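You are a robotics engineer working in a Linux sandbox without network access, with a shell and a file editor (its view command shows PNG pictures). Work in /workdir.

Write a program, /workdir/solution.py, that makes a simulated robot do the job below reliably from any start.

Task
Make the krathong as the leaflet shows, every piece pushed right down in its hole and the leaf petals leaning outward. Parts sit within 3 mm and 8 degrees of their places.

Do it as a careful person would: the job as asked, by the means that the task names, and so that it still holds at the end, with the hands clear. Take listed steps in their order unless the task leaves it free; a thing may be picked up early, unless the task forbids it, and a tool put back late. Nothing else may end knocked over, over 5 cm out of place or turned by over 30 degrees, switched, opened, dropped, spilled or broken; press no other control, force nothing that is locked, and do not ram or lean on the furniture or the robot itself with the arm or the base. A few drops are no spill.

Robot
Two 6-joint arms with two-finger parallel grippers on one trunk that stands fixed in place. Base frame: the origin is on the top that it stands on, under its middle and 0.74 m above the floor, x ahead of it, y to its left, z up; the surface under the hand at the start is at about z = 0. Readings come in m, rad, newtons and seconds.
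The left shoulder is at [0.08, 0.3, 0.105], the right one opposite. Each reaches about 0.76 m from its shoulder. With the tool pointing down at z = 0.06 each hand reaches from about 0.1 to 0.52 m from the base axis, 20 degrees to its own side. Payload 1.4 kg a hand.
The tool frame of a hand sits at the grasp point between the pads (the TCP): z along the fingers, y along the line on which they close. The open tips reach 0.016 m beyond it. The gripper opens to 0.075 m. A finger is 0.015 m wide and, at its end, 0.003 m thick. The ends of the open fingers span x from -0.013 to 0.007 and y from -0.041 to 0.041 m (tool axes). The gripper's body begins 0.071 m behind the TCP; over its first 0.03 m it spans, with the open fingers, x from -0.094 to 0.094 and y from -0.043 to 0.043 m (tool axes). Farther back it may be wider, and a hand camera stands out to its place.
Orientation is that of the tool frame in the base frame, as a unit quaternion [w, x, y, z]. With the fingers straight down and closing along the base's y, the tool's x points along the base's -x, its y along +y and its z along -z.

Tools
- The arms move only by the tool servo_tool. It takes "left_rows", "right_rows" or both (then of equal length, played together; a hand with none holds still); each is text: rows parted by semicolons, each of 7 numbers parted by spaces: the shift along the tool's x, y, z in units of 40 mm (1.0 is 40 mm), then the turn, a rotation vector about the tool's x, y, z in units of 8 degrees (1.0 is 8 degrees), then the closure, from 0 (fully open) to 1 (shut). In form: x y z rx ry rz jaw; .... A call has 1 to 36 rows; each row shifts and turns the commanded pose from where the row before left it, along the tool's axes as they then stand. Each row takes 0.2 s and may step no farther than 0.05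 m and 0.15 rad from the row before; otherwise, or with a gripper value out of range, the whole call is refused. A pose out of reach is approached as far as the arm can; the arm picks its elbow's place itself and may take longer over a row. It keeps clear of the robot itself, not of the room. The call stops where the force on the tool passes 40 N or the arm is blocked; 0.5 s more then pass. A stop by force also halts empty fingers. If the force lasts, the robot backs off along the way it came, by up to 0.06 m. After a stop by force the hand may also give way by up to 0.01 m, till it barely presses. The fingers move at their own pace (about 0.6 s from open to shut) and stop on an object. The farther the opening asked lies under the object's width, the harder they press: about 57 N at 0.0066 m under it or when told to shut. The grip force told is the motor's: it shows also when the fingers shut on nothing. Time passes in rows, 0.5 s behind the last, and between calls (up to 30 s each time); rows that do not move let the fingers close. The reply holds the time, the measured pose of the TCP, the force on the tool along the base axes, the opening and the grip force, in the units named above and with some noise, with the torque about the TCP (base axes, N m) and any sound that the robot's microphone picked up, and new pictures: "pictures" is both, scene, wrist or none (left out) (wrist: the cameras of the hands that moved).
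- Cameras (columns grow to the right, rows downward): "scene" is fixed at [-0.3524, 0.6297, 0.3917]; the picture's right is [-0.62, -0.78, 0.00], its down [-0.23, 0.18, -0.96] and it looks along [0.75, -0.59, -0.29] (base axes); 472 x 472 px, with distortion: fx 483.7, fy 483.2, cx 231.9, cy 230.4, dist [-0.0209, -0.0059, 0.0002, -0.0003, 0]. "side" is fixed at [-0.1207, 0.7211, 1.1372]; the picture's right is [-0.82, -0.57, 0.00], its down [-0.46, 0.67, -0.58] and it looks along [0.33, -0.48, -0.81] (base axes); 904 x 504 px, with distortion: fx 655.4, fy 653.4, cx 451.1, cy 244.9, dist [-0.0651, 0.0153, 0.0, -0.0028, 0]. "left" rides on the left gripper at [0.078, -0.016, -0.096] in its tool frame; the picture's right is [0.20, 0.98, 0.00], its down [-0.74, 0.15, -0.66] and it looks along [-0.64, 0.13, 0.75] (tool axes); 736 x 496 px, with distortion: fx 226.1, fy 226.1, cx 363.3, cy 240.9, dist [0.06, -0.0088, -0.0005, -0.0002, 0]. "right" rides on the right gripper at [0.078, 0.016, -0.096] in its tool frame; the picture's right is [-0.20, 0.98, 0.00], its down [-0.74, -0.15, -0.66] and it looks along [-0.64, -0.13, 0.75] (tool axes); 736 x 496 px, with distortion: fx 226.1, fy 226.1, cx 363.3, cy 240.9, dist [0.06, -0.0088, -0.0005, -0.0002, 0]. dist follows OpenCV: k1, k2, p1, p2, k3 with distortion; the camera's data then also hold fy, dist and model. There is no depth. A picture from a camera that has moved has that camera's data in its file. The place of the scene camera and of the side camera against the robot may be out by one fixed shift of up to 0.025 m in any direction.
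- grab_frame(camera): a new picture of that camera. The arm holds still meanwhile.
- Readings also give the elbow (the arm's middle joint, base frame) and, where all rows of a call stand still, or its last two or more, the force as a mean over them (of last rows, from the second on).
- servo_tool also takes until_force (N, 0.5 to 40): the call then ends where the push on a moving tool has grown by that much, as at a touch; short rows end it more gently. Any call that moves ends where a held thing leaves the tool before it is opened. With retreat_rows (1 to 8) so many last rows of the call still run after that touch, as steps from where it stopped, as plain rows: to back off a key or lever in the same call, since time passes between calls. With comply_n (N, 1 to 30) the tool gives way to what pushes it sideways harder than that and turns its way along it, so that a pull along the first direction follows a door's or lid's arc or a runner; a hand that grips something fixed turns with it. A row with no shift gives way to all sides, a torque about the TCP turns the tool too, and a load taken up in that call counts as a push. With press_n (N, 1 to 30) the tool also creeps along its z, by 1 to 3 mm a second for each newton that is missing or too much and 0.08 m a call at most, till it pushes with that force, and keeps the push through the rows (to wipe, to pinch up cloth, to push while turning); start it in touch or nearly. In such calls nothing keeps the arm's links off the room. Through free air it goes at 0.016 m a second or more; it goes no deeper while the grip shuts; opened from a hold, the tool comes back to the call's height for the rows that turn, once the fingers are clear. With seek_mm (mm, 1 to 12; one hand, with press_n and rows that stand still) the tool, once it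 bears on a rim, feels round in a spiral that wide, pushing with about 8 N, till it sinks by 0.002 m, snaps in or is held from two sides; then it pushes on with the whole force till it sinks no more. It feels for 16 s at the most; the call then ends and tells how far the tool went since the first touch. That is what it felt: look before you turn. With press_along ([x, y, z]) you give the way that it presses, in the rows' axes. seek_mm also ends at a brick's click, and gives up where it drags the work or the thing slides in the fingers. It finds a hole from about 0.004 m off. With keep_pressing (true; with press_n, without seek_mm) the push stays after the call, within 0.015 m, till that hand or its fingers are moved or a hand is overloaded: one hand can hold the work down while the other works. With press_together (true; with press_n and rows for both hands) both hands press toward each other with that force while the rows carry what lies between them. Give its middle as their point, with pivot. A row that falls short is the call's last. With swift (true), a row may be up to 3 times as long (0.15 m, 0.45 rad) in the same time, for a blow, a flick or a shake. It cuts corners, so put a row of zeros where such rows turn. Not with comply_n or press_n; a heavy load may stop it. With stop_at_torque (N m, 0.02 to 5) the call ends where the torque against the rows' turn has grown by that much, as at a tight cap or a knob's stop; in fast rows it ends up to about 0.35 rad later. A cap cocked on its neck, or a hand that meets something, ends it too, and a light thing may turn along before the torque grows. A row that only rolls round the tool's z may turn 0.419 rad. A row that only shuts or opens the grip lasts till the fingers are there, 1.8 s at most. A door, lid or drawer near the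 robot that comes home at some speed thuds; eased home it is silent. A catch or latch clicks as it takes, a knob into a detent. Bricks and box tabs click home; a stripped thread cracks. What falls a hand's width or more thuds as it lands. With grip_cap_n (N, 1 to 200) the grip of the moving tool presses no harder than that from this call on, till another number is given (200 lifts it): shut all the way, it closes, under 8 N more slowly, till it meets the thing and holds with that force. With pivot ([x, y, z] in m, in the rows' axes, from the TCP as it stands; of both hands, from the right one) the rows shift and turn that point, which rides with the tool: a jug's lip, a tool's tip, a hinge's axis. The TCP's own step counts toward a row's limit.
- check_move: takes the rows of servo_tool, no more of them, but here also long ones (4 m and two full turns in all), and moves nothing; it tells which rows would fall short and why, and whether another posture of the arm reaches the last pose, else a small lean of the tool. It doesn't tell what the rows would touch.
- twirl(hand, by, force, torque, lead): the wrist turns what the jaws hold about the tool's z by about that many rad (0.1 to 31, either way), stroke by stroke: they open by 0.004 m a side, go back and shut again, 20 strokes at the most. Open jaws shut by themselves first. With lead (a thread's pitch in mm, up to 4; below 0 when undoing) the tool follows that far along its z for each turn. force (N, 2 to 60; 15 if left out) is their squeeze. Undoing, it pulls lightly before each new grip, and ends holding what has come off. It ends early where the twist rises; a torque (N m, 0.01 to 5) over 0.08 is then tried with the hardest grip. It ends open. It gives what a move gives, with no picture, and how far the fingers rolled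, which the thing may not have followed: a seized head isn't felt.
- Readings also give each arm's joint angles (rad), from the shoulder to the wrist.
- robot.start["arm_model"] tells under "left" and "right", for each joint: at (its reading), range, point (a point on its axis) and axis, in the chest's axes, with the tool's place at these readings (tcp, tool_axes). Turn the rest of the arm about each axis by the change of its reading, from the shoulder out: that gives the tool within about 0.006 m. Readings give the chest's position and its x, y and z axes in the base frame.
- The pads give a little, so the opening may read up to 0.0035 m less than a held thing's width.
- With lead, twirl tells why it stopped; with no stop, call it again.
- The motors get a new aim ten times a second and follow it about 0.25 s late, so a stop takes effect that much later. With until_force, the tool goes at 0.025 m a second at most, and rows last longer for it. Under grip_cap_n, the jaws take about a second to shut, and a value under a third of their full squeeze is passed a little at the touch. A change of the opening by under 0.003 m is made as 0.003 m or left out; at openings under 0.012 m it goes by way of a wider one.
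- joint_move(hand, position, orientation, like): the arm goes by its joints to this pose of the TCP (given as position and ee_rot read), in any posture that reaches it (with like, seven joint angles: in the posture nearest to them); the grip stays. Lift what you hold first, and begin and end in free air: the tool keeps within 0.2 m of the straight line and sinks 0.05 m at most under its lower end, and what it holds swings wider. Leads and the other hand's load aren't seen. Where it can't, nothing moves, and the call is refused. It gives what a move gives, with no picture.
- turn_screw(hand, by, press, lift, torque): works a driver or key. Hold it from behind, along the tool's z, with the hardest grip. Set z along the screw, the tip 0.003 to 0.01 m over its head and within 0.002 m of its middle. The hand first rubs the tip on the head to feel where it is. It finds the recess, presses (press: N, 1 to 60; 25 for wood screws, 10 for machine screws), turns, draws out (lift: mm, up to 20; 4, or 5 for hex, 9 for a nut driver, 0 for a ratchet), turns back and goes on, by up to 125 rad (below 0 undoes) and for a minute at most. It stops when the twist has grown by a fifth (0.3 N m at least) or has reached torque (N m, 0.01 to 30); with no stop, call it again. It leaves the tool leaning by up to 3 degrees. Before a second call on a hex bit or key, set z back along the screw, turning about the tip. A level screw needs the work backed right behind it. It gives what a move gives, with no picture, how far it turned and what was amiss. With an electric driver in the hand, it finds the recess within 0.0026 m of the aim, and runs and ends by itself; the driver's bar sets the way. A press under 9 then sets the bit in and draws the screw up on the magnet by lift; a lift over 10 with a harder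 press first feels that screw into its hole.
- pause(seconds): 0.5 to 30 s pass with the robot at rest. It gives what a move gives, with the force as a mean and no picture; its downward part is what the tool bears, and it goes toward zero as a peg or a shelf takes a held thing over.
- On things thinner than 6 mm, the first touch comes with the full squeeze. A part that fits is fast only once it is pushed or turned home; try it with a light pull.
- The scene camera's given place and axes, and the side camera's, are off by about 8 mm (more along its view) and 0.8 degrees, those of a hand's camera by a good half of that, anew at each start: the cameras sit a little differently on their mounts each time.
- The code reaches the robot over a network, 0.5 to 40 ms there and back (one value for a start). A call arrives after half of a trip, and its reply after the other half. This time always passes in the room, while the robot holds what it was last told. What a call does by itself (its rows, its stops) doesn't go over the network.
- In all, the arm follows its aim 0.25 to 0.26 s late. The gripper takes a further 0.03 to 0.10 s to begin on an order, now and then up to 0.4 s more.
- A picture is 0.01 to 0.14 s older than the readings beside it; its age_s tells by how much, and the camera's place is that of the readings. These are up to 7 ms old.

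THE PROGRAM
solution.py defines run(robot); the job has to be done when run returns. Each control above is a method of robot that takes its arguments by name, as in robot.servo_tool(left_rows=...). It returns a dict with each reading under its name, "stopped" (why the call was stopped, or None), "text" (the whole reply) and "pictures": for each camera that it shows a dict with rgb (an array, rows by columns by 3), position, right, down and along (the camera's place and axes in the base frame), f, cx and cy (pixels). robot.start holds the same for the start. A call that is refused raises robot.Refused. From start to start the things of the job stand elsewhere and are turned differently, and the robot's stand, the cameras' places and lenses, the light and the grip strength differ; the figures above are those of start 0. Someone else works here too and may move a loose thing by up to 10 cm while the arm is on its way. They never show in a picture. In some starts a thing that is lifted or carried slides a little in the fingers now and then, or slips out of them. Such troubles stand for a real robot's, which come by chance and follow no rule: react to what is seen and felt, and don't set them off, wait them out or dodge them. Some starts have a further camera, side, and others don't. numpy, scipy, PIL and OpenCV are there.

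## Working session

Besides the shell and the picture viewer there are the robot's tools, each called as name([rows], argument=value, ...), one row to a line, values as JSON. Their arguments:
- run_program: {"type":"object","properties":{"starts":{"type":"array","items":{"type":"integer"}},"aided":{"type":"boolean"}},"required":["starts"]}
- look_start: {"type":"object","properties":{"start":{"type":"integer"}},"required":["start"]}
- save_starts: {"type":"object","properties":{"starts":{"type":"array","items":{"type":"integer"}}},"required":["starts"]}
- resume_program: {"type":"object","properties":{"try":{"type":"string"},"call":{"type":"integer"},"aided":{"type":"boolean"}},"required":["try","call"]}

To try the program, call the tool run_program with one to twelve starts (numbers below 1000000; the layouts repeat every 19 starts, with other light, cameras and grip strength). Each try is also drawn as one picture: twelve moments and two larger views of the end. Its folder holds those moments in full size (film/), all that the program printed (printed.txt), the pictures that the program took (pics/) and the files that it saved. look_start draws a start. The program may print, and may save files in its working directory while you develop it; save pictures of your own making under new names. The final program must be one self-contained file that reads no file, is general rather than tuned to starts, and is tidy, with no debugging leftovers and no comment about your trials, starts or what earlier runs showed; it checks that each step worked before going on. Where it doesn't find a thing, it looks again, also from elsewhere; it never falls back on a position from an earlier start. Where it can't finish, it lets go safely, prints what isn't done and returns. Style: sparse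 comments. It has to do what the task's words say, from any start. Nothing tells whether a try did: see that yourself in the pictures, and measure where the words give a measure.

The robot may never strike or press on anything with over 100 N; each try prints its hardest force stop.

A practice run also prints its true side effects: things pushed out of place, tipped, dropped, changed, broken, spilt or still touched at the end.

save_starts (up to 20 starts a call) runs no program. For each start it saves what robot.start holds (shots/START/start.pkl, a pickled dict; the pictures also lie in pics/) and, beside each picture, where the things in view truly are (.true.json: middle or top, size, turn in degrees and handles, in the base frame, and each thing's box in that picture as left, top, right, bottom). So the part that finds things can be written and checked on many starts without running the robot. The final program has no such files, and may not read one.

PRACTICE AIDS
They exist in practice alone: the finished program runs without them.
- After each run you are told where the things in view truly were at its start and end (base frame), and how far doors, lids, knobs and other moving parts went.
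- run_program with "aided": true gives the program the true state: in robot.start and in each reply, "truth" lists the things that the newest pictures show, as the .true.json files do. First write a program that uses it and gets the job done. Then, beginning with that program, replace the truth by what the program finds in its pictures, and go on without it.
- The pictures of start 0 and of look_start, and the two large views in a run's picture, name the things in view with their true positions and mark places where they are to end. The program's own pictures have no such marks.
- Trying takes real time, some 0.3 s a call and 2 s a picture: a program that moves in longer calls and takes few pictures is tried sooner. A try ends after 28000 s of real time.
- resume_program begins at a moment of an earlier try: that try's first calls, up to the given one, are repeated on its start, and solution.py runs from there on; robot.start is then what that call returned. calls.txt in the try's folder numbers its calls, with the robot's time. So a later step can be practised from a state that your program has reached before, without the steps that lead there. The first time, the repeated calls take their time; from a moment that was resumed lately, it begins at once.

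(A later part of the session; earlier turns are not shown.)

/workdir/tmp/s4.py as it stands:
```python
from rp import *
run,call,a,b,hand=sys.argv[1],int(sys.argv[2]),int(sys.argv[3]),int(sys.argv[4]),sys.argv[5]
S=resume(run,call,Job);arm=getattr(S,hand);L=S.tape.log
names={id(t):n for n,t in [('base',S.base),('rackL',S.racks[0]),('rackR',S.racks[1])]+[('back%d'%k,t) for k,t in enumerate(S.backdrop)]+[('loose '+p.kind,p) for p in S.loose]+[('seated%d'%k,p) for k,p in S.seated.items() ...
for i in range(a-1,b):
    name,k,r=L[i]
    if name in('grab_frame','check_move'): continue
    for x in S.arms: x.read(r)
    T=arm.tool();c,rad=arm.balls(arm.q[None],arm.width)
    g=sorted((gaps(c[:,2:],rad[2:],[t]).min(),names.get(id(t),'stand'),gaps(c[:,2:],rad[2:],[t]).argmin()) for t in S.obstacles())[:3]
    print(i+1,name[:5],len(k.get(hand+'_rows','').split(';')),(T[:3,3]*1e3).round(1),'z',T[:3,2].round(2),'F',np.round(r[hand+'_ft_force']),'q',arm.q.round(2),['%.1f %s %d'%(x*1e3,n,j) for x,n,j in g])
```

```bash
cd /workdir && awk '$1>=1690 && $1<=1727' runs/051_start52/log.txt | cut -c1-220; cd tmp && python s4.py 051_start52 1755 1755 1800 left; sed -n 1755,1766p ../runs/051_start52/calls.txt | cut -c1-200; grep -n -i "Setback" ../runs/051_start52/printed.txt | cut -c1-300
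```

```text
1692   fix-seated 17 q0.65 n210 [-0.1 0.2 1.2|-0.3 -1.3 0.1]
1693 == pick incense [ 0.43 -0.18  0.07] tilt 1 by right  lean 20 risk 0.2 cost 1.2 (4244 s, cpu 306, 294 MB)
1696   fix inc q0.28 moved [-0.3 0.7 0.0|-1.3 -0.9 -0.0] dr 0.7 sh0.87/254
1705   fix inc q0.28 moved [0.5 -0.7 0.0|0.4 0.4 -0.0] dr 0.5 sh0.82/235
1712   closed incense True s3.7/18.2
1717   fix inc q0.17 moved [0.0 0.0 0.0|0.0 0.0 0.0] dr 0.0 w3.7 f18.3 l25 
1718 == set incense in 16 by right lean 25 (4295 s, cpu 307, 294 MB)
1723   fix inc q0.34 moved [0.0 0.0 0.0|0.0 0.0 0.0] dr 0.8 hole 32.3|0.7 tip [-5.5  2.1 15.4] s5.50 w3.7 f18.3 l25 sh1.00/6,0.98/541
1727   fix inc q0.52 moved [-0.6 -0.5 0.2|-2.0 0.3 0.1] dr 0.8 0.8 hole 32.1|2.5 tip [-4.4  2.7 15.3] s0.47 w3.7 f18.3 l27 sh1.00/15,0.89/908
1755 servo 1 [222.3  55.3  94.3] z [ 0.6  -0.08 -0.79] F [-0. -1. -1.] q [ 1.38 -0.01  2.09  0.77  2.21 -0.44] ['23.2 seated12 45', '27.9 seated13 46', '34.0 base 87']
1757 servo 1 [222.2  55.1  94.5] z [ 0.6  -0.08 -0.79] F [ 1. -0. -2.] q [ 1.38 -0.01  2.09  0.77  2.21 -0.43] ['23.4 seated12 45', '27.9 seated13 46', '34.2 base 87']
1758 servo 1 [217.1  56.6  95.4] z [ 0.57 -0.09 -0.81] F [-2. -3.  4.] q [ 1.38 -0.02  2.08  0.8   2.18 -0.42] ['1.0 seated12 19', '35.0 back0 0', '35.0 back1 0']
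1760 servo 31 [242.8   8.8 103.5] z [ 0.58 -0.19 -0.79] F [-2.  4.  3.] q [1.24 0.05 1.92 0.69 2.11 0.16] ['3.7 seated13 30', '32.6 seated12 61', '35.0 back0 0']
1761 joint 1 [241.3   8.6 104.4] z [ 0.58 -0.19 -0.79] F [-1.  3. -1.] q [1.24 0.04 1.92 0.69 2.11 0.16] ['4.9 seated13 25', '32.8 seated12 61', '35.0 back0 0']
1763 servo 7 [222.3   9.8 113.3] z [ 0.56 -0.19 -0.81] F [ 0. -1. -6.] q [1.28 0.02 1.89 0.77 2.1  0.23] ['21.7 seated13 16', '35.0 back0 0', '35.0 back1 0']
1765 servo 1 [221.7  10.1 113.4] z [ 0.56 -0.19 -0.81] F [ 2.  0. -6.] q [1.28 0.02 1.89 0.77 2.1  0.23] ['22.2 seated13 16', '34.7 seated12 19', '35.0 back0 0']
1767 servo 1 [221.2  10.5 113.4] z [ 0.56 -0.19 -0.81] F [ 1.  0. -5.] q [1.28 0.02 1.89 0.78 2.1  0.23] ['22.5 seated13 16', '34.3 seated12 19', '35.0 back0 0']
1768 servo 1 [221.1  10.6 113.4] z [ 0.56 -0.19 -0.81] F [ 1. -1. -5.] q [1.28 0.02 1.89 0.78 2.1  0.23] ['22.5 seated13 16', '34.2 seated12 19', '35.0 back0 0']
1770 servo 12 [ 215.7 -102.9  136. ] z [ 0.35 -0.46 -0.82] F [-0. -2.  0.] q [1.19 0.18 1.63 0.67 1.75 0.86] ['35.0 back0 0', '35.0 back1 0', '35.0 back2 0']
1774 servo 12 [ 226.4 -104.2  112.7] z [ 0.35 -0.48 -0.81] F [-0.  1. -2.] q [1.16 0.19 1.73 0.55 1.72 0.84] ['35.0 back0 0', '35.0 back1 0', '35.0 back2 0']
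1776 servo 9 [ 227.  -105.5  113.3] z [ 0.35 -0.48 -0.81] F [ 0. -1. -1.] q [1.16 0.2  1.72 0.55 1.73 0.85] ['35.0 back0 0', '35.0 back1 0', '35.0 back2 0']
1780 servo 25 [ 232.3 -106.4   82.3] z [ 0.31 -0.65 -0.7 ] F [0. 1. 0.] q [1.09 0.13 2.04 0.12 1.57 0.83] ['26.4 seated13 176', '35.0 back0 0', '35.0 back1 0']
1782 servo 1 [ 232.1 -105.5   82.4] z [ 0.31 -0.65 -0.7 ] F [ 1.  0. -1.] q [1.09 0.13 2.04 0.12 1.57 0.83] ['26.2 seated13 176', '35.0 back0 0', '35.0 back1 0']
1786 servo 18 [ 235.  -108.2   77.9] z [ 0.3  -0.66 -0.69] F [-1.  2.  2.] q [1.08 0.14 2.05 0.08 1.56 0.83] ['24.0 seated13 176', '34.5 rackR 19', '35.0 back0 0']
1788 servo 1 [ 235.3 -107.8   78.3] z [ 0.3  -0.66 -0.68] F [-0. -3.  1.] q [1.08 0.14 2.05 0.08 1.56 0.83] ['23.5 seated13 176', '35.0 rackR 19', '35.0 back0 0']
1792 servo 5 [222.3 -80.9 103.8] z [ 0.3  -0.66 -0.69] F [ 1. -2.  0.] q [ 1.08 -0.    2.1   0.18  1.56  0.83] ['34.4 seated13 171', '35.0 back0 0', '35.0 back1 0']
1795 servo 1 [222.4 -80.9 103.7] z [ 0.31 -0.66 -0.69] F [ 0. -0. -1.] q [ 1.08 -0.    2.1   0.18  1.56  0.83] ['34.1 seated13 171', '35.0 back0 0', '35.0 back1 0']
1797 servo 19 [332.6  65.6 164.4] z [ 0.49 -0.42 -0.77] F [ 2. -0.  0.] q [ 0.64 -0.13  1.89  0.64  1.56  0.49] ['30.2 seated18 39', '31.3 seated17 39', '32.6 seated15 19']
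1798 joint 1 [332.3  67.7 163.9] z [ 0.48 -0.42 -0.77] F [-3.  1. -2.] q [ 0.63 -0.13  1.89  0.64  1.56  0.49] ['29.2 seated18 39', '29.6 seated17 39', '30.8 seated15 19']
1800 servo 1 [331.1  68.1 163.5] z [ 0.48 -0.42 -0.77] F [-1.  1. -2.] q [ 0.64 -0.13  1.89  0.65  1.56  0.49] ['28.1 seated18 39', '29.4 seated17 39', '29.8 seated15 19']
1755 2411.7 s servo_tool
1756 2411.7 s check_move
1757 2419.4 s servo_tool
1758 2420.8 s servo_tool
1759 2420.8 s check_move
1760 2425.5 s servo_tool
1761 2426.2 s joint_move
1762 2426.2 s check_move
1763 2428.1 s servo_tool
1764 2428.1 s grab_frame
1765 2430.0 s servo_tool
1766 2430.0 s check_move
```

View /workdir/runs/051_start52/film.png

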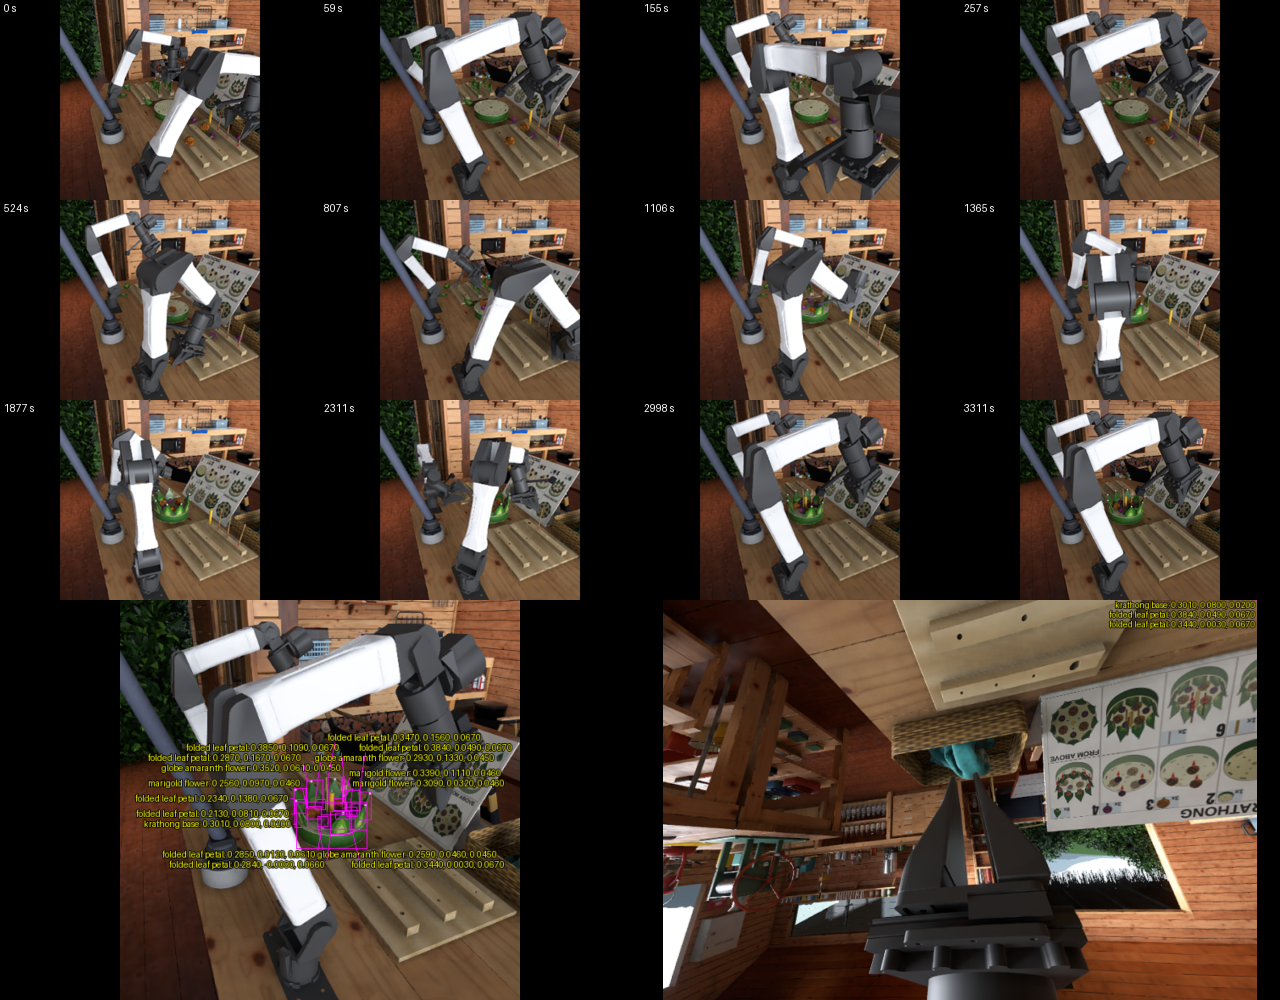

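```bash
cd /workdir && cat prog/h_plan.py
```

```text
# ---------------------------------------------------------------- ways to hold a piece

class Grip:
    """How a kind of piece is handled, in mm and newtons.

    It is taken by its sides on a line from start to end (y and z), and held well at the opening `firm`.
    It is swung by a push on the lever point, with fingers as far apart as `fork`.
    """

    def __init__(self, start, end, lever, width, play, force, firm=0, fork=0):
        self.line = along(MM * np.array([0, *start]), MM * np.array([0, *end]), 1.5 * MM)
        self.middle, self.lever, self.fork = self.line.mean(0), MM * np.array([0, *lever]), fork * MM
        self.width, self.force, self.firm = width * MM, force, firm * MM
        self.wide, self.slack = (width + play) * MM, max(width + 4, 14) * MM


GRIPS = {'petal': Grip((0.2, 2), (2.8, 26), (8.3, 41), 46.5, 8, 2, 42, 16),
         'marigold': Grip((0, 10), (0, 22), (0, -10), 36, 16, 1, 34),
         'amaranth': Grip((0, 9), (0, 20), (0, -10), 25, 16, 1, 22),
         'candle': Grip((0, 44), (0, 56), (0, 10), 12.8, 12, 15), 'incense': Grip((0, 54), (0, 68), (0, 0), 4, 16, 20)}
PAD, NOSE = np.array([-0.5 * MM, 0, FINGER[0, 0]]), MM * np.array([1, 0, 12.5])
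HOVER, DEPTH, TIP = 40 * MM, 16.4 * MM, -16.4 * MM * EZ
# Where two fingers stand astride an end of a lying piece to shove it: y and z of the place, and their opening.
FORKS = {'petal': MM * np.array([[0, -5, 28], [10, 48, 26], [20, 74, 4]]), 'marigold': MM * np.array([[0, 0, 18]]),
         'amaranth': MM * np.array([[0, -1, 14]])}
# What it costs to upright a piece in the fingers, and to lay it down and take it again.
UPRIGHTING, DETOUR, HOPELESS = 1.5, 6.0, 7.0
# The farther a part of the hand is from its tips, the more room it wants.
MARGINS = np.minimum(0.06 * norm(hand_balls('left', 0)[:, :3] - PAD), 5 * MM)


def beyond(excess):
    """A cost that rises steeply past a limit."""
    return 3 * np.maximum(excess, 0) / MM


def crowding(room, weight=1.0):
    near = np.exp(-(room - MARGINS).clip(-5 * MM) / (2.5 * MM)).sum(-1)
    return weight * np.log1p(0.1 * near) + beyond(-(room - 0.3 * MARGINS).min(-1) - 0.7 * MM)


def strain(q, least=0.03):
    """The cost of joints near their limits, and of a stretched arm, which holds its aim badly."""
    stretch = np.exp((Q_LOW[2] - np.nan_to_num(q[..., 2]).clip(Q_LOW[2])) / 0.3)
    return 0.5 * np.exp(-(slack(q) - least).clip(0) / 0.08) + 60 * (least - slack(q)).clip(0) + 1.2 * stretch


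def ball_gaps(balls, T, thing):
    P = apply(T, balls[..., :3])
    return thing.distance(P.reshape(-1, 3)).reshape(P.shape[:-1]) - balls[..., 3]


def in_pads(P):
    """How far points in the tool's frame lie inside the pads' outline."""
    x, z = P[..., 0], P[..., 2]
    back = np.interp(-z, -FINGER[:, 0], FINGER[:, 1])
    return np.min([FINGER[0, 0] - z, FINGER_FRONT - x, 0.8 * (x - back), z + 0.03], 0)


def frailty(kind, T):
    """The cost of a shallow hold on a piece at these poses in the tool's frame."""
    grip = GRIPS[kind]
    hold = np.min([np.sort(in_pads(apply(T, grip.line + s * grip.width / 2 * EX)))[:, -3:].mean(1) for s in (-1, 1)], 0)
    return 1.2 * np.exp(-hold.clip(0) / (2.5 * MM)) + beyond(MM - hold)


def grasp_cost(kind, G, width):
    """What speaks against tool poses G in the piece's frame, closing along its x from this opening."""
    grip, shape, back = GRIPS[kind], piece_shape(kind), inv(G)
    free = ball_gaps(hand_balls('left', width), G, shape).min(1)
    wider = shape.rows[np.abs(shape.rows[:, 0, 0]) > grip.width / 2 + MM, 0]
    foul = in_pads(apply(back, wider)).max(1, initial=-1.0)
    shy = 3 * MM if kind in FLOWERS else 1.5 * MM
    middle, skew = apply(back, grip.middle), 1 - G[:, 0, 1] ** 2
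    # A flower that is to be swung comes part way out of the fingers.
    short = (kind in FLOWERS) * (1 - G[:, 2, 2] ** 2) * (middle[:, 2] - 3 * MM).clip(0) / (12 * MM)
    return (frailty(kind, back) + 2 * np.exp(-free.clip(0) / shy) + beyond(MM - free)
            + 2 * np.exp(foul.clip(None, 0) / (1.5 * MM)) + beyond(foul + MM) + 9 * skew
            + (middle[:, 1] / (6 * MM)) ** 2 + short)


@functools.lru_cache(None)
def grasps(kind):
    """Square grasps from all sides, each at the best place on the part, and their costs."""
    grip = GRIPS[kind]
    depth, face, lean = map(np.ravel, np.meshgrid(MM * np.array([2.5, 5, 9, 12]), (1, -1), DEG * np.arange(-180, 180, 7.5)))
    R = turn(EX, lean) @ frame(-EZ, face[:, None] * EY)
    G = pose(R, grip.line[:, None] - (R @ (PAD - depth[:, None] * EZ)[..., None])[..., 0])
    cost = np.array([grasp_cost(kind, each, grip.wide) for each in G])
    cost += (norm(grip.line - grip.middle)[:, None] / 0.025) ** 2
    G, cost = G[cost.argmin(0), np.arange(len(R))], cost.min(0)
    return G[cost < 3], cost[cost < 3]


def spins(kind):
    """Turns about a piece's axis that leave it the same."""
    return pose(turn(EZ, DEG * np.arange(0, 1 if kind == 'petal' else 180, 15)))


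# How the pieces lie on a bare table: either face up.
RESTS = {kind: turn(EX, DEG * np.array(tilts)) for kind, tilts in (
    ('petal', (107, -78)), ('marigold', (57, -57)), ('amaranth', (69, -69)), ('candle', (90, -90)), ('incense', (90, -90)))}


def from_above(R, G):
    """Which grasps can be made on a piece that lies like this."""
    return G[:, :3, 2] @ R[2] < -0.66


def squared(kind, G):
    """Tool poses in the frame of a round piece, with that frame turned so that they close along its x."""
    return G if kind == 'petal' else pose(turn(EZ, -heading(G[..., :3, 1]))) @ G


def aligned(kind, T, width):
    """A piece's pose in the tool's frame once the fingers have shut to this width: in their middle, and square if need be."""
    middle, x, R = GRIPS[kind].middle, T[:3, 0] * np.sign(T[1, 0]), T[:3, :3]
    if kind in STICKS or kind == 'petal' and width < GRIPS[kind].width - MM:
        R = turn(unit(np.cross(x, EY)), np.arccos(min(x[1], 1))) @ R
    return pose(R, apply(T, middle) * [1, 0, 1] - R @ middle)


def askew(kind, T):
    """The angle by which a held petal's blade is out of square with the fingers."""
    return np.arccos(min(abs(T[1, 0]), 1)) * (kind == 'petal')


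def lean(T):
    """The angle, about the line between the fingers, by which a held piece's axis points past the wrist."""
    return np.arctan2(T[..., 0, 2], -T[..., 2, 2])


def swung(kind, T, angle):
    """A held piece's pose once it has swung about the pinch, till its lean is less by this angle."""
    line = apply(T, GRIPS[kind].line)
    depth = in_pads(line)
    pivot = pose(p=line[depth > min(depth.max() - MM, 0)].mean(0))
    return pivot @ pose(turn(EY, angle)) @ inv(pivot) @ T


def pushing(kind, T, swing, R, parts):
    """Poses of the other hand, in the holding one's frame, as its tips come near, swing the piece and draw back.

    That hand follows half of the swing; it is turned like R where the piece has no lean.
    """
    spots, ahead = (apply(swung(kind, T, swing * each), GRIPS[kind].lever) for each in (parts, parts + 0.01))
    R = turn(EY, (swing * parts - lean(T)) / 2) @ R[..., None, :, :]
    ways = unit(ahead - spots)
    arc = pose(R, spots - 6 * MM * ways - R @ NOSE)
    near, off = shifted(arc[..., :1, :, :], -10 * MM * ways[0]), shifted(arc[..., -1:, :, :], -4 * MM * ways[-1])
    return np.concatenate([backed(near, 30 * MM), near, arc, off, backed(off, HOVER)], -3)


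@functools.lru_cache(None)
def piece_balls(kind):
    balls = []
    for solid in piece_shape(kind).solids:
        P = lattice(solid.points.min(0), solid.points.max(0), MM)
        inside = -solid.distance(P)
        while (inside > 0).any():
            k = inside.argmax()
            balls.append([*P[k], inside[k] + MM])
            inside[norm(P - P[k]) < inside[k] + 6 * MM] = 0
    return np.array(balls)


def load_of(kind, T):
    balls = piece_balls(kind)
    return np.c_[apply(T, balls[:, :3]), balls[:, 3]]


class Planner(Scout):
    """Chooses grasps, holes, and places to lay a piece down for a better grasp."""

    def __init__(self, robot):
        super().__init__(robot)
        self.failed, self.turn = [], None

    def load(self, arm):
        return load_of(arm.held.kind, arm.held.node.T) if arm.held else None

    def free_holes(self, kind):
        return [k for k, (name, _) in enumerate(HOLES) if name == kind and k not in self.seated]

    def holder_of(self, k):
        """Holes are numbered through: first those of the base, then those of the right rack."""
        return self.base if k < len(HOLES) else self.racks[1]

    def hole(self, k):
        return self.holder_of(k).T @ (HOLES + self.racks[1].holes)[k][1]

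    def spare_holes(self):
        return [k for k, (name, _) in enumerate(self.racks[1].holes, len(HOLES))
                if name == SPARE and all(norm((piece.centre - self.hole(k)[:3, 3])[:2]) > 0.035 for piece in self.loose)]

    def in_hole(self, piece):
        tip = apply(piece.T, -14 * MM * EZ)[None]
        return piece.T[2, 2] > 0.9 and any(holder.distance(tip)[0] < -2 * MM for holder in self.holders())

    def rate(self, arm, T, width, things, rise=None, limit=HOPELESS):
        """What it costs to stand at these tool poses, to come and go along the fingers, and to rise so far."""
        shape, T = T.shape[:-2], T.reshape(-1, 4, 4)
        stands = [(T, 0.03, 1), (backed(T, 0.012), -0.02, 0.3), (backed(T, HOVER), -0.14, 0.3)]
        stands += [] if rise is None else [(shifted(T, rise), 0.01, 0.3)]
        cost, postures, width = np.zeros(len(T)), [], np.broadcast_to(width, shape).ravel()
        for poses, least, weight in stands:
            postures.append(arm.joints(poses))
            cost += strain(postures[-1], least) * (0.4 + 0.6 * weight)
        for q, (_, _, weight) in zip(postures, stands):
            k = cost < limit
            if k.any():
                cost[k] += crowding(self.room(arm, q[k].clip(Q_LOW, Q_HIGH), width[k], things, each=True), weight)
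        for old in self.failed:
            far, wide = gap(T, old)
            cost += 1.5 * np.exp(-far / 0.03 - wide / 0.4)
        return np.where(cost < limit, cost, np.inf).reshape(shape)

    def rate_setting(self, arm, kind, G, k, limit=3.5):
        """The cost of setting a piece in a hole, for each of these grasps and each turn about its axis."""
        balls = load_of(kind, self.hole(k))
        cost = self.rate(arm, self.hole(k) @ spins(kind) @ G[:, None], GRIPS[kind].slack,
                         self.obstacles(self.seated.get(k)), (DEPTH + 12 * MM) * EZ, limit)
        covered = gaps(balls[:, :3], balls[:, 3], self.loose).min() < -MM
        blind = unit(apply(G, arm.mount()[:3, 3]) - TIP)[:, 2] > 0.75
        return cost + (2 * (1 + G[:, 2, 2]) + 0.4 * blind + DETOUR * covered)[:, None]

    def outlook(self, kind):
        """For each arm and square grasp, the cost of setting; and how much each free hole is needed for other pieces."""
        (G, cost), holes = grasps(kind), self.free_holes(kind) if kind == self.turn else self.spare_holes()
        leans, faces = lean(inv(G)), G[:, 0, 1] > 0
        swings = np.abs(leans[:, None] - leans)
        uprighting = np.where((faces[:, None] == faces) & (np.abs(leans[:, None]) < 150 * DEG),
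                              UPRIGHTING + (swings / (95 * DEG)) ** 4, np.inf)
        tables = {}
        for arm in self.arms:
            direct = np.transpose([self.rate_setting(arm, kind, G, k).min(1) + 0.5 * cost for k in holes])
            tables[arm] = np.minimum(direct, (uprighting[..., None] + direct).min(1))
        demand, spots = np.zeros(len(holes)), np.array([self.hole(k)[:3, 3] for k in holes])
        if kind != self.turn:
            # A stick that is put aside should be out of the way, and in sight of the left hand.
            others = [piece.centre for piece in self.loose if piece.kind in FLOWERS] + [self.base.T[:3, 3]]
            demand += 2 * np.exp(-(cdist(spots, others) / 0.1) ** 2).max(1) + 10 * (norm(spots - foot('left')) - 0.6).clip(0)
        for piece in self.loose:
            if piece.kind == kind == 'petal':
                usable = from_above(piece.T[:3, :3], G)
                reaches = np.any([tables[arm][usable & (slack(arm.joints(piece.T @ G)) > 0.05)].min(0, initial=9) < DETOUR
                                  for arm in self.arms], 0)
                demand += reaches / max(reaches.sum(), 1)
        return SimpleNamespace(holes=holes, demand=2 * demand,
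                               costs={arm: (table + 2 * demand).min(1) for arm, table in tables.items()})

    def onward(self, kind, arm, outlook):
        """What is still to pay once the arm has a piece, for each square grasp."""
        awkward = np.min([grasps(kind)[0][:, :3, 2] @ R[2] for R in RESTS[kind]], 0) + 0.75
        return np.minimum(outlook.costs[arm], outlook.demand.min() + DETOUR + 6 * awkward.clip(0))

    def plan_pick(self, piece, arm, outlook, rounds, near=None, but=()):
        """The best way for this arm to take the piece: square grasps first, then small changes to them."""
        kind, others = piece.kind, self.obstacles(piece, *but)
        grip, square, onward = GRIPS[kind], grasps(kind)[0], self.onward(kind, arm, outlook)
        rise = (DEPTH + 3 * MM) * piece.T[:3, 2] if self.in_hole(piece) else None
        weights, shut = np.array([1, 1, 1, 20]), hand_balls(arm.hand, grip.width)
        sticks = [other for other in self.loose if other in others and other.kind in STICKS]

        def judge(T, width):
            cost = self.rate(arm, T, width, others, rise, 90)
            k = np.flatnonzero(np.isfinite(cost))
            G = squared(kind, inv(piece.T) @ T[k])
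            if len(k):
                between = gaps(apply(T[k], shut[:, :3]), shut[:, 3], sticks).min(1)
                cost[k] += grasp_cost(kind, G, width[k]) + beyond(-between - 0.7 * MM)
            total = cost.copy()
            total[k] += onward[cdist((G * weights).reshape(-1, 16), (square * weights).reshape(-1, 16)).argmin(1)]
            return cost, total

        if near:
            T, width = (piece.T @ near.G)[None], np.array([near.width])
        else:
            skews = turn(EZ, DEG * np.array([0, -18, 18] * (kind == 'petal') or [0]))
            turns = spins(kind) @ pose(p=grip.middle) @ pose(skews) @ pose(p=-grip.middle)
            T = (piece.T @ turns[:, None] @ square).reshape(-1, 4, 4)
            T = T[T[:, 2, 2] < -0.3]
            width = np.full(len(T), grip.wide)
        cost, total = judge(T, width)
        for scale in np.geomspace(0.6 if near else 1.5, 0.25, rounds):
            best = np.argsort(total)[:24]
            k = np.repeat(best[np.isfinite(total[best])], 16)
            if not len(k):
                break
            moves = scale * RNG.normal(size=(len(k), 6)) * np.repeat([1.5 * MM, 7 * DEG], 3) * (RNG.random((len(k), 6)) < 0.6)
            moves[::16] = 0
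            T = T[k] @ pose(p=PAD) @ twist(moves) @ pose(p=-PAD)
            width = (width[k] + moves[:, 1] * RNG.normal(0, 2, len(k))).clip(grip.slack, grip.wide + 8 * MM)
            cost, total = judge(T, width)
            keep = total.reshape(-1, 16).argmin(1) + np.arange(0, len(k), 16)
            T, width, cost, total = T[keep], width[keep], cost[keep], total[keep]
        k = total.argmin()
        lifted = load_of(kind, shifted(piece.T, 8 * MM * EZ))
        covered = gaps(lifted[:, :3], lifted[:, 3], [other for other in self.loose if other is not piece]).min() < -MM
        ease = 0.7 * (kind == 'petal' and rise is not None)
        return SimpleNamespace(piece=piece, arm=arm, G=inv(piece.T) @ T[k], width=width[k], outlook=outlook, risk=cost[k],
                               onward=np.nan_to_num(total[k]) - cost[k], cost=total[k] + ease + 3 * covered + 3 * (not piece.sure))

    def choose(self, pieces, outlook):
        """The cheapest way to take one of these pieces; None if there is no safe one."""
        rough = [self.plan_pick(piece, arm, outlook, 0) for piece in pieces for arm in self.arms]
        best = None
        for plan in sorted((plan for plan in rough if np.isfinite(plan.cost)), key=lambda plan: plan.cost):
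            if best and (plan.cost - 0.9 * plan.risk > best.cost or best.risk < 2.2):
                continue
            plan = self.plan_pick(plan.piece, plan.arm, outlook, 4 if plan.risk < 2 else 12)
            if plan.risk < HOPELESS and (not best or plan.cost < best.cost):
                best = plan
        return best

    def rate_shoves(self, piece, arm, shoves, most):
        """The costs of shoves, the tool's paths and the piece's last poses; only the likeliest are rated in full."""
        kind, things, grip = piece.kind, self.obstacles(piece), GRIPS[piece.kind]
        forks, (face, bend, length, aside, pitch, roll, sink) = shoves[:, :3], shoves[:, 3:].T
        # A fork turns the piece its own way; pushed at its bud, a petal swerves the other way, more and more.
        point, gone = forks[:, 2] < 10 * MM, np.outer(np.linspace(0, 1, 7), length)
        bend, growth = bend * (1 - 0.6 * point), point * np.exp(gone / 0.065)
        turns = turn(EZ, bend - 2 * np.arctan(np.tan(bend / 2) * growth))
        ways = polar(heading(piece.T[:, 2]) + np.pi * (forks[:, 1] > 0.03) + bend)
        across = np.cross(EZ, ways)
        contact = apply(piece.T, np.c_[0 * bend, forks[:, :2]])
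        spots = (contact + aside[:, None] * across)[:, None] + gone.T[..., None] * ways[:, None]
        places = (pose(turns, spots.swapaxes(0, 1)) @ pose(p=-contact) @ piece.T).swapaxes(0, 1)
        R = turn(across, pitch) @ turn(ways, roll) @ frame(-EZ, face[:, None] * ways)
        tips = np.concatenate([spots[:, :1] - 8 * MM * ways[:, None], spots[:, 2::2]], 1) - sink[:, None, None] * EZ
        paths = pose(R[:, None], tips - (R @ PAD)[:, None])
        # The piece must not run into anything, and ends within reach with room beside it.
        rims, beside = (np.vstack([grip.line[::5] + s * (grip.width / 2 + more) * EX for s in (-1, 1)]) for more in (0, 8 * MM))
        rims = np.vstack([rims, TIP, piece.shape.solids[-1].centre])
        sunk = (clearance(apply(piece.T, rims), things).clip(None, 0) - clearance(apply(places[:, 1:], rims), things)).max((1, 2))
        free = clearance(apply(places[:, -1], beside) + 8 * MM * EZ, things).min(1)
        far = np.min([norm(apply(places[:, -1], piece.shape.hull.centre) - foot(hand)) for hand in SIDE], 0)
        cost = (beyond(sunk - 2 * MM) / 3 + 3 * np.exp(-free.clip(0) / (4 * MM)) + 60 * (np.abs(far - 0.3) - 0.16).clip(0)
                + 8 * length + 2 * np.exp(-sink / (2 * MM)) + (1 + 8 * point) * (aside / (5 * MM)) ** 2
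                + 0.3 * growth[-1] + 60 * point * contact[:, 2] + (roll * forks[:, 2] / (5 * MM)) ** 2
                + (bend / (25 * DEG)) ** 2 + (roll / (40 * DEG)) ** 2 + (pitch / (60 * DEG)) ** 2)
        k = np.argsort(cost + strain(arm.joints(paths)).max(1) + 4 * RNG.random(len(cost)))[:most]
        total = np.full(len(cost), np.inf)
        total[k] = (cost[k] + self.rate(arm, paths[k], forks[k, 2:], things, limit=200).max(1)
                    + beyond(MM - ball_gaps(hand_balls(arm.hand, forks[k, 2]), paths[k, 0], piece).min(1)))
        return total, paths, places[:, -1]

    def plan_shove(self, piece, outlook):
        """A straight shove that takes a lying piece to where the fingers have room; None if there is no such."""
        kind, options, count = piece.kind, [], 8000
        if kind not in FORKS or abs(piece.T[2, 2]) > 0.7:
            return None
        # The bend from the piece's axis, the length, the offset aside, the tool's pitch and roll, and how deep its tips go.
        low, high = np.array([(-0.6, 0.02, -3 * MM, -1.1, -0.6, 0), (0.6, 0.2, 3 * MM, 1.1, 0.6, 7 * MM)])
        for arm in self.arms:
            shoves = np.c_[RNG.choice(FORKS[kind], count), RNG.choice([-1, 1], count), RNG.uniform(low, high, (count, 6))]
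            cost, paths, places = self.rate_shoves(piece, arm, shoves, 400)
            for scale in np.geomspace(0.15, 0.02, 12):
                shoves = np.repeat(shoves[np.argsort(cost)[:16]], 12, 0)
                moves = scale * (high - low) * RNG.normal(size=(len(shoves), 6)) * (np.arange(len(shoves)) % 12 > 0)[:, None]
                shoves[:, 4:] = (shoves[:, 4:] + moves).clip(low, high)
                cost, paths, places = self.rate_shoves(piece, arm, shoves, len(shoves))
                cost[cost > np.repeat(cost.reshape(-1, 12).min(1), 12)] = np.inf
            options += [SimpleNamespace(piece=piece, arm=arm, path=paths[k], width=shoves[k, 2], end=places[k], cost=cost[k])
                        for k in np.flatnonzero(cost < 14)]
        options = sorted(options, key=lambda plan: plan.cost)[:10]
        for plan in options:
            moved = Piece(kind, plan.end)
            plan.cost += min(12, *(self.plan_pick(moved, arm, outlook, 0, but=[piece]).risk for arm in self.arms))
        return min((plan for plan in options if plan.cost < 20), key=lambda plan: plan.cost, default=None)

    def plan_clearing(self, piece, outlook):
        """How to take up an incense stick that bars the way to a piece; None if that would not help."""
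        sticks = sorted((each for each in self.loose if each.kind == 'incense' and self.in_hole(each)),
                        key=lambda stick: norm(stick.centre - piece.centre))
        if (not sticks or not self.spare_holes() or norm((sticks[0].centre - piece.centre)[:2]) > 0.1
                or min(self.plan_pick(piece, arm, outlook, 4, but=sticks).risk for arm in self.arms) > 2.6):
            return None
        return self.choose(sticks[:1], self.outlook('incense'))

    def plan_setting(self, arm, outlook, T):
        """For each of these poses of the held piece in the fingers, the cost of the best hole, that hole, and the turn."""
        kind = arm.held.kind
        cost = np.stack([self.rate_setting(arm, kind, inv(T), k, 5.5) + demand
                         for k, demand in zip(outlook.holes, outlook.demand)], 1)
        best = [np.unravel_index(each.argmin(), each.shape) for each in cost]
        return [SimpleNamespace(cost=each[n, m], hole=outlook.holes[n], spin=spins(kind)[m]) for each, (n, m) in zip(cost, best)]

    def rate_pushes(self, arm, swing):
        """Ways to turn the other hand for a push on the held piece, and their costs."""
        kind, T, parts = arm.held.kind, arm.held.node.T, np.linspace(0, 1, 3)
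        way = np.diff(apply(swung(kind, T, swing * parts[::2]), GRIPS[kind].lever), axis=0)
        fork, scatter = GRIPS[kind].fork, RNG.normal(0, 0.7, (600, 3))
        R = frame(unit(way) + scatter, RNG.normal(size=(600, 3)))
        if fork:
            # Two tips side by side keep a blade from twisting.
            fingers = unit(way) + scatter * [1, 0, 1]
            R = frame(fingers, np.cross(EY, fingers) * RNG.choice([-1, 1], (600, 1)) + RNG.normal(0, 0.07, (600, 3)))[:80]
        cost = (1 - R[:, :, 2] @ unit(way[0])) + 0.6 * (not fork) * (1 - np.abs(R[:, 1, 0]))
        R = turn(EY, (lean(T) - swing / 2) / 2) @ R
        path, pusher = pushing(kind, T, swing, R, parts), hand_balls(self.other(arm).hand, fork)
        holder = hand_balls(arm.hand, arm.width)
        shank = pusher[norm((pusher[:, :3] - NOSE)[:, ::2]) > 9 * MM]
        # A flower's lean shows only by its stem, which the pusher's own fingers must not hide.
        for n, part in ((1, 0), (5, 1)) if kind in FLOWERS else ():
            stem = apply(inv(path[:, n]) @ swung(kind, T, swing * part), along(TIP, 0 * EZ, 4 * MM))
            hidden = gripper(fork).crossed(self.other(arm).mount()[:3, 3], stem.reshape(-1, 3), MM)
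            cost += 0.8 * hidden.reshape(len(R), -1).mean(1)
        for n, part in zip((4, 2, 3, 1, 0, 6), (1, 0, 0.5, 0, 0, 1)):
            k = np.flatnonzero(cost < 5)
            hands = ball_gaps(pusher, path[k, n], Balls(holder[:, :3], holder[:, 3])).min(1)
            free = ball_gaps(shank, path[k, n], Thing(arm.held.shape, swung(kind, T, swing * part))).min(1)
            cost[k] += 6 * np.exp(-hands.clip(0) / (3 * MM)) + beyond(3 * MM - hands) + beyond(MM - free)
        k = np.argsort(cost)[:min(40, (cost < 4).sum())]
        return R[k], path[k][:, [0, 2, 4, 6]], cost[k]

    def plan_meeting(self, arm, swing):
        """Where the hands meet, low over the table, so that the other one can swing the held piece."""
        helper, things, fork, count = self.other(arm), self.obstacles(), GRIPS[arm.held.kind].fork, 8000
        R, paths, costs = self.rate_pushes(arm, swing)
        if not len(R):
            return None
        spots = RNG.uniform((0.15, -0.35, 0.08), (0.5, 0.35, 0.3), (count, 3))
        pitch, yaw, roll = RNG.uniform([-0.6, -1.3, -2], [2, 1.3, 2], (count, 3)).T
        T = pose(turn(EZ, heading(spots - foot(arm.hand))) @ turn(EY, pitch) @ turn(EZ, yaw) @ turn(EX, roll) @ TOOL_AT_REST, spots)
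        q = arm.joints(T)
        over_base = np.exp(-(norm((spots - self.base.T[:3, 3])[:, :2]) / 0.15) ** 6)
        by_foot = np.exp(-(np.min([norm((spots - foot(hand))[:, :2]) for hand in SIDE], 0) / 0.15) ** 6)
        cost = strain(q, 0.1) + 8 * spots[:, 2] + 2 * (over_base + by_foot)
        k = np.argsort(cost)[:1500]
        k = k[self.room(arm, np.nan_to_num(q[k]), arm.width, things, self.load(arm)) > 2 * ROOM][:600]
        others = helper.joints(T[k, None, None] @ paths)
        cost = cost[k, None] + costs + strain(others, 0.08).max(-1)
        n, m = np.arange(len(k)), (cost + RNG.random(cost.shape)).argmin(1)
        q, others, cost = q[k], others[n, m].clip(Q_LOW, Q_HIGH), cost[n, m]
        for n in np.argsort(cost)[:(cost < 10).sum()]:
            (a, ra), (b, rb) = arm.balls(q[n][None], arm.width), helper.balls(others[n], fork)
            apart = np.min([cdist(a[0], each) for each in b], 0) - ra[:, None] - rb
            if min(apart[:LINKS].min(), apart[:, :LINKS].min()) > 25 * MM and self.room(helper, others[n], fork, things).min() > 2 * ROOM:
                return SimpleNamespace(q=q[n], R=R[m[n]], swing=swing, cost=cost[n])
        return None

    def plan_upright(self, arm, outlook, limit):
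        """How to swing the held piece in the fingers, so that setting it costs less than the limit; None if there is no way."""
        kind, T = arm.held.kind, arm.held.node.T
        swings = lean(T) - DEG * np.arange(-48, 49, 8)
        ends = swung(kind, T, swings)
        setting = np.array([plan.cost for plan in self.plan_setting(arm, outlook, ends)]) + 2 * frailty(kind, ends)
        cost = 0.6 * setting + 0.4 * ndimage.maximum_filter1d(setting, 3).clip(None, setting + 4) + 0.4 * np.abs(swings)
        for k in np.argsort(cost)[:5]:
            for most in (100 * DEG, 50 * DEG) if setting[k] + UPRIGHTING < limit and abs(swings[k]) > 6 * DEG else ():
                plan = self.plan_meeting(arm, swings[k].clip(-most, most))
                if plan:
                    return plan
        return None

    def plan_rest(self, arm, outlook):
        """A tool pose at which to lay the held piece on a free part of the table, where it is best taken again."""
        kind, count, things = arm.held.kind, 12000, self.obstacles()
        shape, G = piece_shape(kind), grasps(kind)[0]
        spots = RNG.uniform((0.13, -0.5, 0.01), (0.52, 0.5, 0.01), (count, 3))
        free = np.min([thing.distance(spots) for thing in things], 0) - shape.hull.radius
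        spots, free = spots[free > 0], free[free > 0]
        rests = turn(EZ, RNG.uniform(-np.pi, np.pi, len(spots))) @ RESTS[kind][RNG.integers(2, size=len(spots))]
        errors = RNG.normal(0, 1, (len(spots), 3)) * RNG.random((len(spots), 1)) * DEG * np.array([22, 0, 14])

        def lying(R):
            heights = -(R[:, 2] @ shape.points.T).min(1, keepdims=True)
            return pose(R, (spots - R @ shape.hull.centre) * [1, 1, 0] + heights * EZ)

        T = shifted(lying(rests @ rot(errors)), MM * EZ) @ inv(arm.held.node.T)
        balls = hand_balls(arm.hand, GRIPS[kind].wide)
        lift = (2 * MM + balls[:, 3] - T[:, 2, :3] @ balls[:, :3].T - T[:, 2, 3:]).max(1).clip(0)
        T = shifted(T, lift[:, None] * EZ)
        cost = ((norm(errors) / (18 * DEG)) ** 2 + 3 * np.exp(-free / 0.02) + strain(arm.joints(T))
                + 9 * (T[:, 2, 2] > -0.55) + lift / (3 * MM))
        places, best = lying(rests), (np.inf, None)
        for k in np.argsort(cost + RNG.random(len(cost)))[:80]:
            total = cost[k] + self.rate(arm, T[k], GRIPS[kind].wide, things)
            if total < best[0]:
                usable = from_above(rests[k], G)
                again = [self.rate(each, places[k] @ G[usable], GRIPS[kind].wide, things)
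                         + np.minimum(outlook.costs[each][usable], DETOUR) for each in self.arms]
                best = min(best, (total + min(np.min(again), 2 * DETOUR), T[k]), key=lambda option: option[0])
        return best[1]
```

```bash
cd /workdir && cat prog/g_scout.py; grep -n "\.asked\b" prog/*.py | cut -c1-170
```

```text
# ---------------------------------------------------------------- the map of the table

COUNTS = Counter(kind for kind, _ in HOLES)
HOLDER_PLAY = (2 * MM, 2 * MM, 0.3 * MM), (0.05 * DEG, 0.05 * DEG, 0.5 * DEG)


def post(y):
    return block((-0.5, y, 0), (0.9, 0.95, 1))


def lattice(low, high, step):
    return np.stack(np.meshgrid(*map(np.arange, low, high, np.broadcast_to(step, 3)), indexing='ij'), -1).reshape(-1, 3)


class Scout(Rig):
    """Looks the table over, and keeps a map of what is on it."""

    def __init__(self, robot):
        super().__init__(robot)
        self.base, self.racks, self.loose, self.seated = None, [], [], {}
        self.views, self.sightings = [], []
        # Where things may be before the cameras have shown them.
        self.backdrop = [post(0.47), block((0.47, -0.8, 0), (0.9, 0.7, 0.33))]
        self.unseen = [block((0.12, -0.8, 0), (0.7, 0.7, 0.15))]

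    def holders(self):
        return [self.base] * bool(self.base) + self.racks

    def things(self, *but):
        return [thing for thing in self.holders() + list(self.seated.values()) + self.loose if thing not in but]

    def obstacles(self, *but):
        return STAND + self.backdrop + self.unseen + self.things(*but)

    def carried(self):
        return [Thing(arm.held.shape, arm.tool() @ arm.held.node.T) for arm in self.arms if arm.held]

    def park(self):
        for arm in self.arms:
            self.travel(arm, PARK, make_way=True)

    def rise(self):
        for arm in self.arms:
            self.play(arm, arm.q - np.outer(np.linspace(0.05, 0.45, 6), np.eye(6)[1]))
        self.park()

    def recalibrate(self):
        calibrate(self.arms, self.sightings)
        for view in self.views:
            view.renew()

    def balance(self, view, T):
        """Sets the camera's gains so that the base's top has its known colour."""
        P = apply(T, np.vstack([ring(r * MM, n=30) for r in range(12, 72, 5)]))
        view.arm.gains *= np.float32(BASE_COLOUR / np.median(view.colour(view.pixel(P[view.sees(P)])), 0))

    def study_base(self, arm, count=6):
        """Looks at the base from postures as unlike as can be, and learns the arm's errors from that."""
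        postures = []
        for attempt in range(count + 12):
            guess = self.base.T if self.base else pose(p=(0.3, -0.02, BASE_TOP))
            q = self.viewpoints(arm, guess[:3, 3], (0.22, 0.32) if postures else (0.3, 0.35),
                                (45 if postures else 62, 90))
            top = apply(guess, np.vstack([ring(0.09 if postures else 0.17), ring(0.05, n=10), ring(0.015, n=10)]))
            worth = self.in_sight(arm, q, top).mean(1) ** 4 * RNG.uniform(0.8, 1, len(q))
            if postures:
                worth *= cdist(q, postures, w=[2, 2, 2, 1, 1, 0.4]).min(1)
            try:
                self.travel(arm, q[np.argmax(worth)])
            except Setback:
                continue
            view = self.look(arm)
            self.views.append(view)
            T = locate_base(view, guess, 0.15 if postures else 0.27)
            if T is None:
                continue
            base = self.base or Holder(base_shape(), HOLES, pose(turn(EZ, heading(T[:, 0])), [*T[:2, 3], BASE_TOP]))
            seen = sighting(view, base, T)
            if seen:
                if not postures:
                    self.balance(view, T)
                self.base = base
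                postures.append(arm.q)
                self.sightings.append(seen)
                self.recalibrate()
            if len(postures) == count:
                return
        if len(postures) < 3:
            raise Setback('the base was not found')

    def survey(self, arm, points, count, distance, earlier=(), hiding=()):
        """Pictures that, with the earlier ones, show the points from several sides."""
        def sharpness(rays):
            return np.minimum(distance[0] * 1.2 / norm(rays), 1) ** 1.5

        views = []
        for _ in range(count + 3):
            q = self.viewpoints(arm, points, distance, (35, 90)) if len(views) < count else []
            if not len(q):
                break
            eyes = (arm.tool(q) @ arm.mount())[:, :3, 3]
            rays = points - eyes[:, None]
            worth = self.in_sight(arm, q, points) * sharpness(rays)
            for thing in hiding:
                worth *= [~thing.crossed(eye, points) for eye in eyes]
            for view in [*earlier, *views]:
                old = points - view.eye()
                alike = np.exp(-(norm(unit(rays) - unit(old)) / 0.4) ** 2)
                worth *= 1 - view.sees(points) * sharpness(old) * (0.4 + 0.55 * alike)
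            try:
                self.travel(arm, q[np.argmax(worth.sum(1))])
            except Setback:
                continue
            views.append(self.look(arm, self.carried()))
        return views

    def field(self, step, heights=(0.02, 0.021)):
        """Points over the table where pieces may be."""
        edge = self.racks[1].T[1, 3] - BOARD[1] - 0.12 if self.racks else -0.72
        P = lattice((-0.03, edge, heights[0]), (0.58, 0.66, heights[1]), step)
        for thing in STAND + self.backdrop if self.racks else STAND:
            P = P[thing.distance(P * [1, 1, 0] + 5 * MM * EZ) > 0]
        return P[np.min([norm(P - foot(hand)) for hand in SIDE], 0) < 0.57]

    def sweep(self, arm, count, earlier=()):
        P = self.field(0.04)
        P = P[(P[:, 1] * SIDE[arm.hand] > -0.04) & (np.abs(norm(P - foot(arm.hand)) - 0.3) < 0.25) & (P[:, 0] > 0.04)]
        views = self.survey(arm, P, count, (0.24, 0.34), earlier)
        self.travel(arm, PARK, make_way=True)
        return views

    def find_racks(self, views):
        racks = [locate_rack([view for view in views if view.arm is arm], arm.hand) for arm in self.arms]
        if None in racks:
            return False
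        self.racks = racks
        edge = apply(racks[0].T, racks[0].shape.points)[:, 1].max()
        basket = block((BOARD[0] + 8 * MM, -0.25, 0), (0.45, BOARD[1], 0.15), racks[1].T)
        far = min(rack.T[0, 3] for rack in racks) + BOARD[0]
        self.backdrop = [post(edge + 0.12), basket, locate_leaflet(views) or block((far, -0.3, 0), (0.9, 0.4, 0.33))]
        return True

    def pin(self, holders, play):
        """Sets what is known before a fit: holders are about where they were, and seated pieces in their holes."""
        for holder in holders:
            holder.node.reset(holder.T, play)
        for k, piece in self.seated.items():
            last = piece.node.T
            piece.node.reset(HOLES[k][1], (0.5 * MM, 2 * DEG))
            piece.node.T = last
        return [*holders, *(self.seated.values() if self.base in holders else ())]

    def align(self, views, reaches=(5, 3, 2, 1.5)):
        """Fits the pictures' poses and the holders' to each other."""
        return fit(views, self.pin(self.holders(), HOLDER_PLAY), self.things(), reaches)

    def gone(self, matches, holder):
        """Whether the pictures show that the base or a rack is not where the map has it."""
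        parts = [agreement(matches, holder, ['dark', 'light'])]
        parts += [agreement(matches, piece, ['green', 'yellow']) for piece in self.seated.values() if holder is self.base]
        shares, counts = np.transpose(parts)
        return counts.sum() > 40 and shares @ counts < (0.2 + 0.1 * (np.arange(len(counts)) > 0)) @ counts

    def trace_base(self, views):
        """Finds the base anew, by its free holes and the tints of the pieces in it."""
        step, centre, yaw = 2 * MM, self.base.T[:3, 3], heading(self.base.T[:, 0])
        grid = level_grid(centre, 0.22, step)
        spots = np.vstack([dark_spots(view, centre, 0.22)[:, :3] for view in views] + [-EZ])
        free = np.exp(-(cKDTree(spots).query(grid)[0] / (4 * MM)) ** 2)
        tints = votes(views, grid.reshape(-1, 3) + 14 * MM * EZ, list(MAIN_TINT.values())).T.reshape((-1,) + free.shape)
        filled = dict(zip(MAIN_TINT, ndimage.gaussian_filter(tints, (0, 3, 3))))
        best = -np.inf, None
        for bend in DEG * np.arange(-180, 180, 2):
            R = turn(EZ, yaw + bend)
            score = sum(np.roll(filled[kind] if k in self.seated else free, -np.int32(np.rint(R @ T[:3, 3] / step))[:2], (0, 1))
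                        for k, (kind, T) in enumerate(HOLES)) - 0.15 * abs(bend)
            if score.max() > best[0]:
                best = score.max(), pose(R, grid.reshape(-1, 3)[score.argmax()] * [1, 1, 0] + BASE_TOP * EZ)
        self.base.node.reset(best[1])

    def missing(self, kind):
        known = list(self.seated.values()) + [arm.held for arm in self.arms if arm.held] + self.loose
        return COUNTS[kind] - sum(piece.kind == kind and piece.sure for piece in known)

    def update(self, views, P):
        """Fits the map's pieces among the points to the pictures, and looks there for those that are missing."""
        tree = cKDTree(P)
        for piece in sorted(self.loose, key=lambda piece: -piece.quality):
            showing = best_views(views, piece.centre, 9, self.holders())
            if len(showing) > 1 and tree.query(piece.centre)[0] < 0.015:
                self.loose.remove(piece)
                piece = fitted(showing, piece.kind, piece.T, self.things(), piece.upright)
                self.loose += [piece] * piece.sure
        for kind in COUNTS:
            if self.missing(kind):
                self.loose += find_pieces(views, kind, self.missing(kind), P, self.things())
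                doubtful = sorted((piece for piece in self.loose if piece.kind == kind and not piece.sure),
                                  key=lambda piece: -piece.quality)
                self.loose = [piece for piece in self.loose if piece not in doubtful[self.missing(kind):]]

    def look_closer(self, spot, radius=0.06, count=4):
        """Takes new pictures of a place from near by, and maps it anew."""
        points = spot + ring(0.5 * radius, 0.01, 6)
        views = []
        for arm in sorted(self.arms, key=lambda arm: norm(foot(arm.hand) - spot)):
            if len(views) < 3:
                views += self.survey(arm, points, count, (0.1 + radius, 0.18 + radius), views, self.holders())
        if len(views) > 1:
            self.align(views)
            P = self.field((4 * MM, 4 * MM, 6 * MM), (4 * MM, 0.08))
            self.update(views, P[norm((P - spot)[:, :2]) < radius])

    def search(self, views):
        self.align(views, (8, 4, 2, 1.5))
        self.update(views, self.field((5 * MM, 5 * MM, 6 * MM), (4 * MM, 0.07)))
        self.unseen = []
        for piece in list(self.loose):
            if piece in self.loose and not piece.sure:
                self.look_closer(piece.centre)

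    def look_around(self):
        self.rise()
        for arm in self.arms:
            self.study_base(arm)
            self.views += self.sweep(arm, 5)
        for _ in range(3):
            found = self.find_racks(self.views)
            for arm in self.arms:
                self.views += self.sweep(arm, 4, self.views)
            if found:
                break
        else:
            raise Setback('the racks were not found')
        for _ in range(2):
            seen = (sighting(view, holder, holder.T) for view in self.views for holder in self.holders())
            self.sightings = [each for each in seen if each]
            self.recalibrate()
        self.find_racks(self.views)
        views, self.views, self.sightings = self.views, [], []
        self.search(views)
prog/d_rig.py:24:        self.aim, self.asked = self.q, OPEN
prog/d_rig.py:195:            rows = {arm.hand + '_rows': self.rows(arm, part, arm.asked)}
prog/d_rig.py:209:        arm.asked = width
prog/d_rig.py:258:        return path, self.room(arm, path, max(arm.asked, arm.width), things, self.load(arm))
prog/d_rig.py:262:        least = np.minimum(self.room(arm, ends, max(arm.asked, arm.width), things, self.load(arm)), ROOM) - 1.5 * MM
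prog/d_rig.py:299:        centres, radii = arm.balls(ends, max(arm.asked, arm.width), self.load(arm))
prog/d_rig.py:319:        if not arm.held and arm.asked < arm.width - 5 * MM:
prog/d_rig.py:320:            self.grip(arm, arm.asked)
prog/d_rig.py:343:            self.grip(arm, arm.asked)
prog/d_rig.py:361:        return q[self.room(arm, q, arm.asked, things, self.load(arm)) > ROOM + 2 * MM]
prog/d_rig.py:368:        seen[seen] = ~gripper(arm.asked).crossed(mount[:3, 3], local[seen], 3 * MM)
prog/i_work.py:182:        arm.asked, self.attempt = plan.width, piece.T @ plan.G
prog/i_work.py:188:        arm.asked, T = plan.width, piece.T @ plan.G
prog/i_work.py:211:        arm.asked, self.attempt = plan.width, plan.path[0]
prog/i_work.py:271:        helper.asked = OPEN
```

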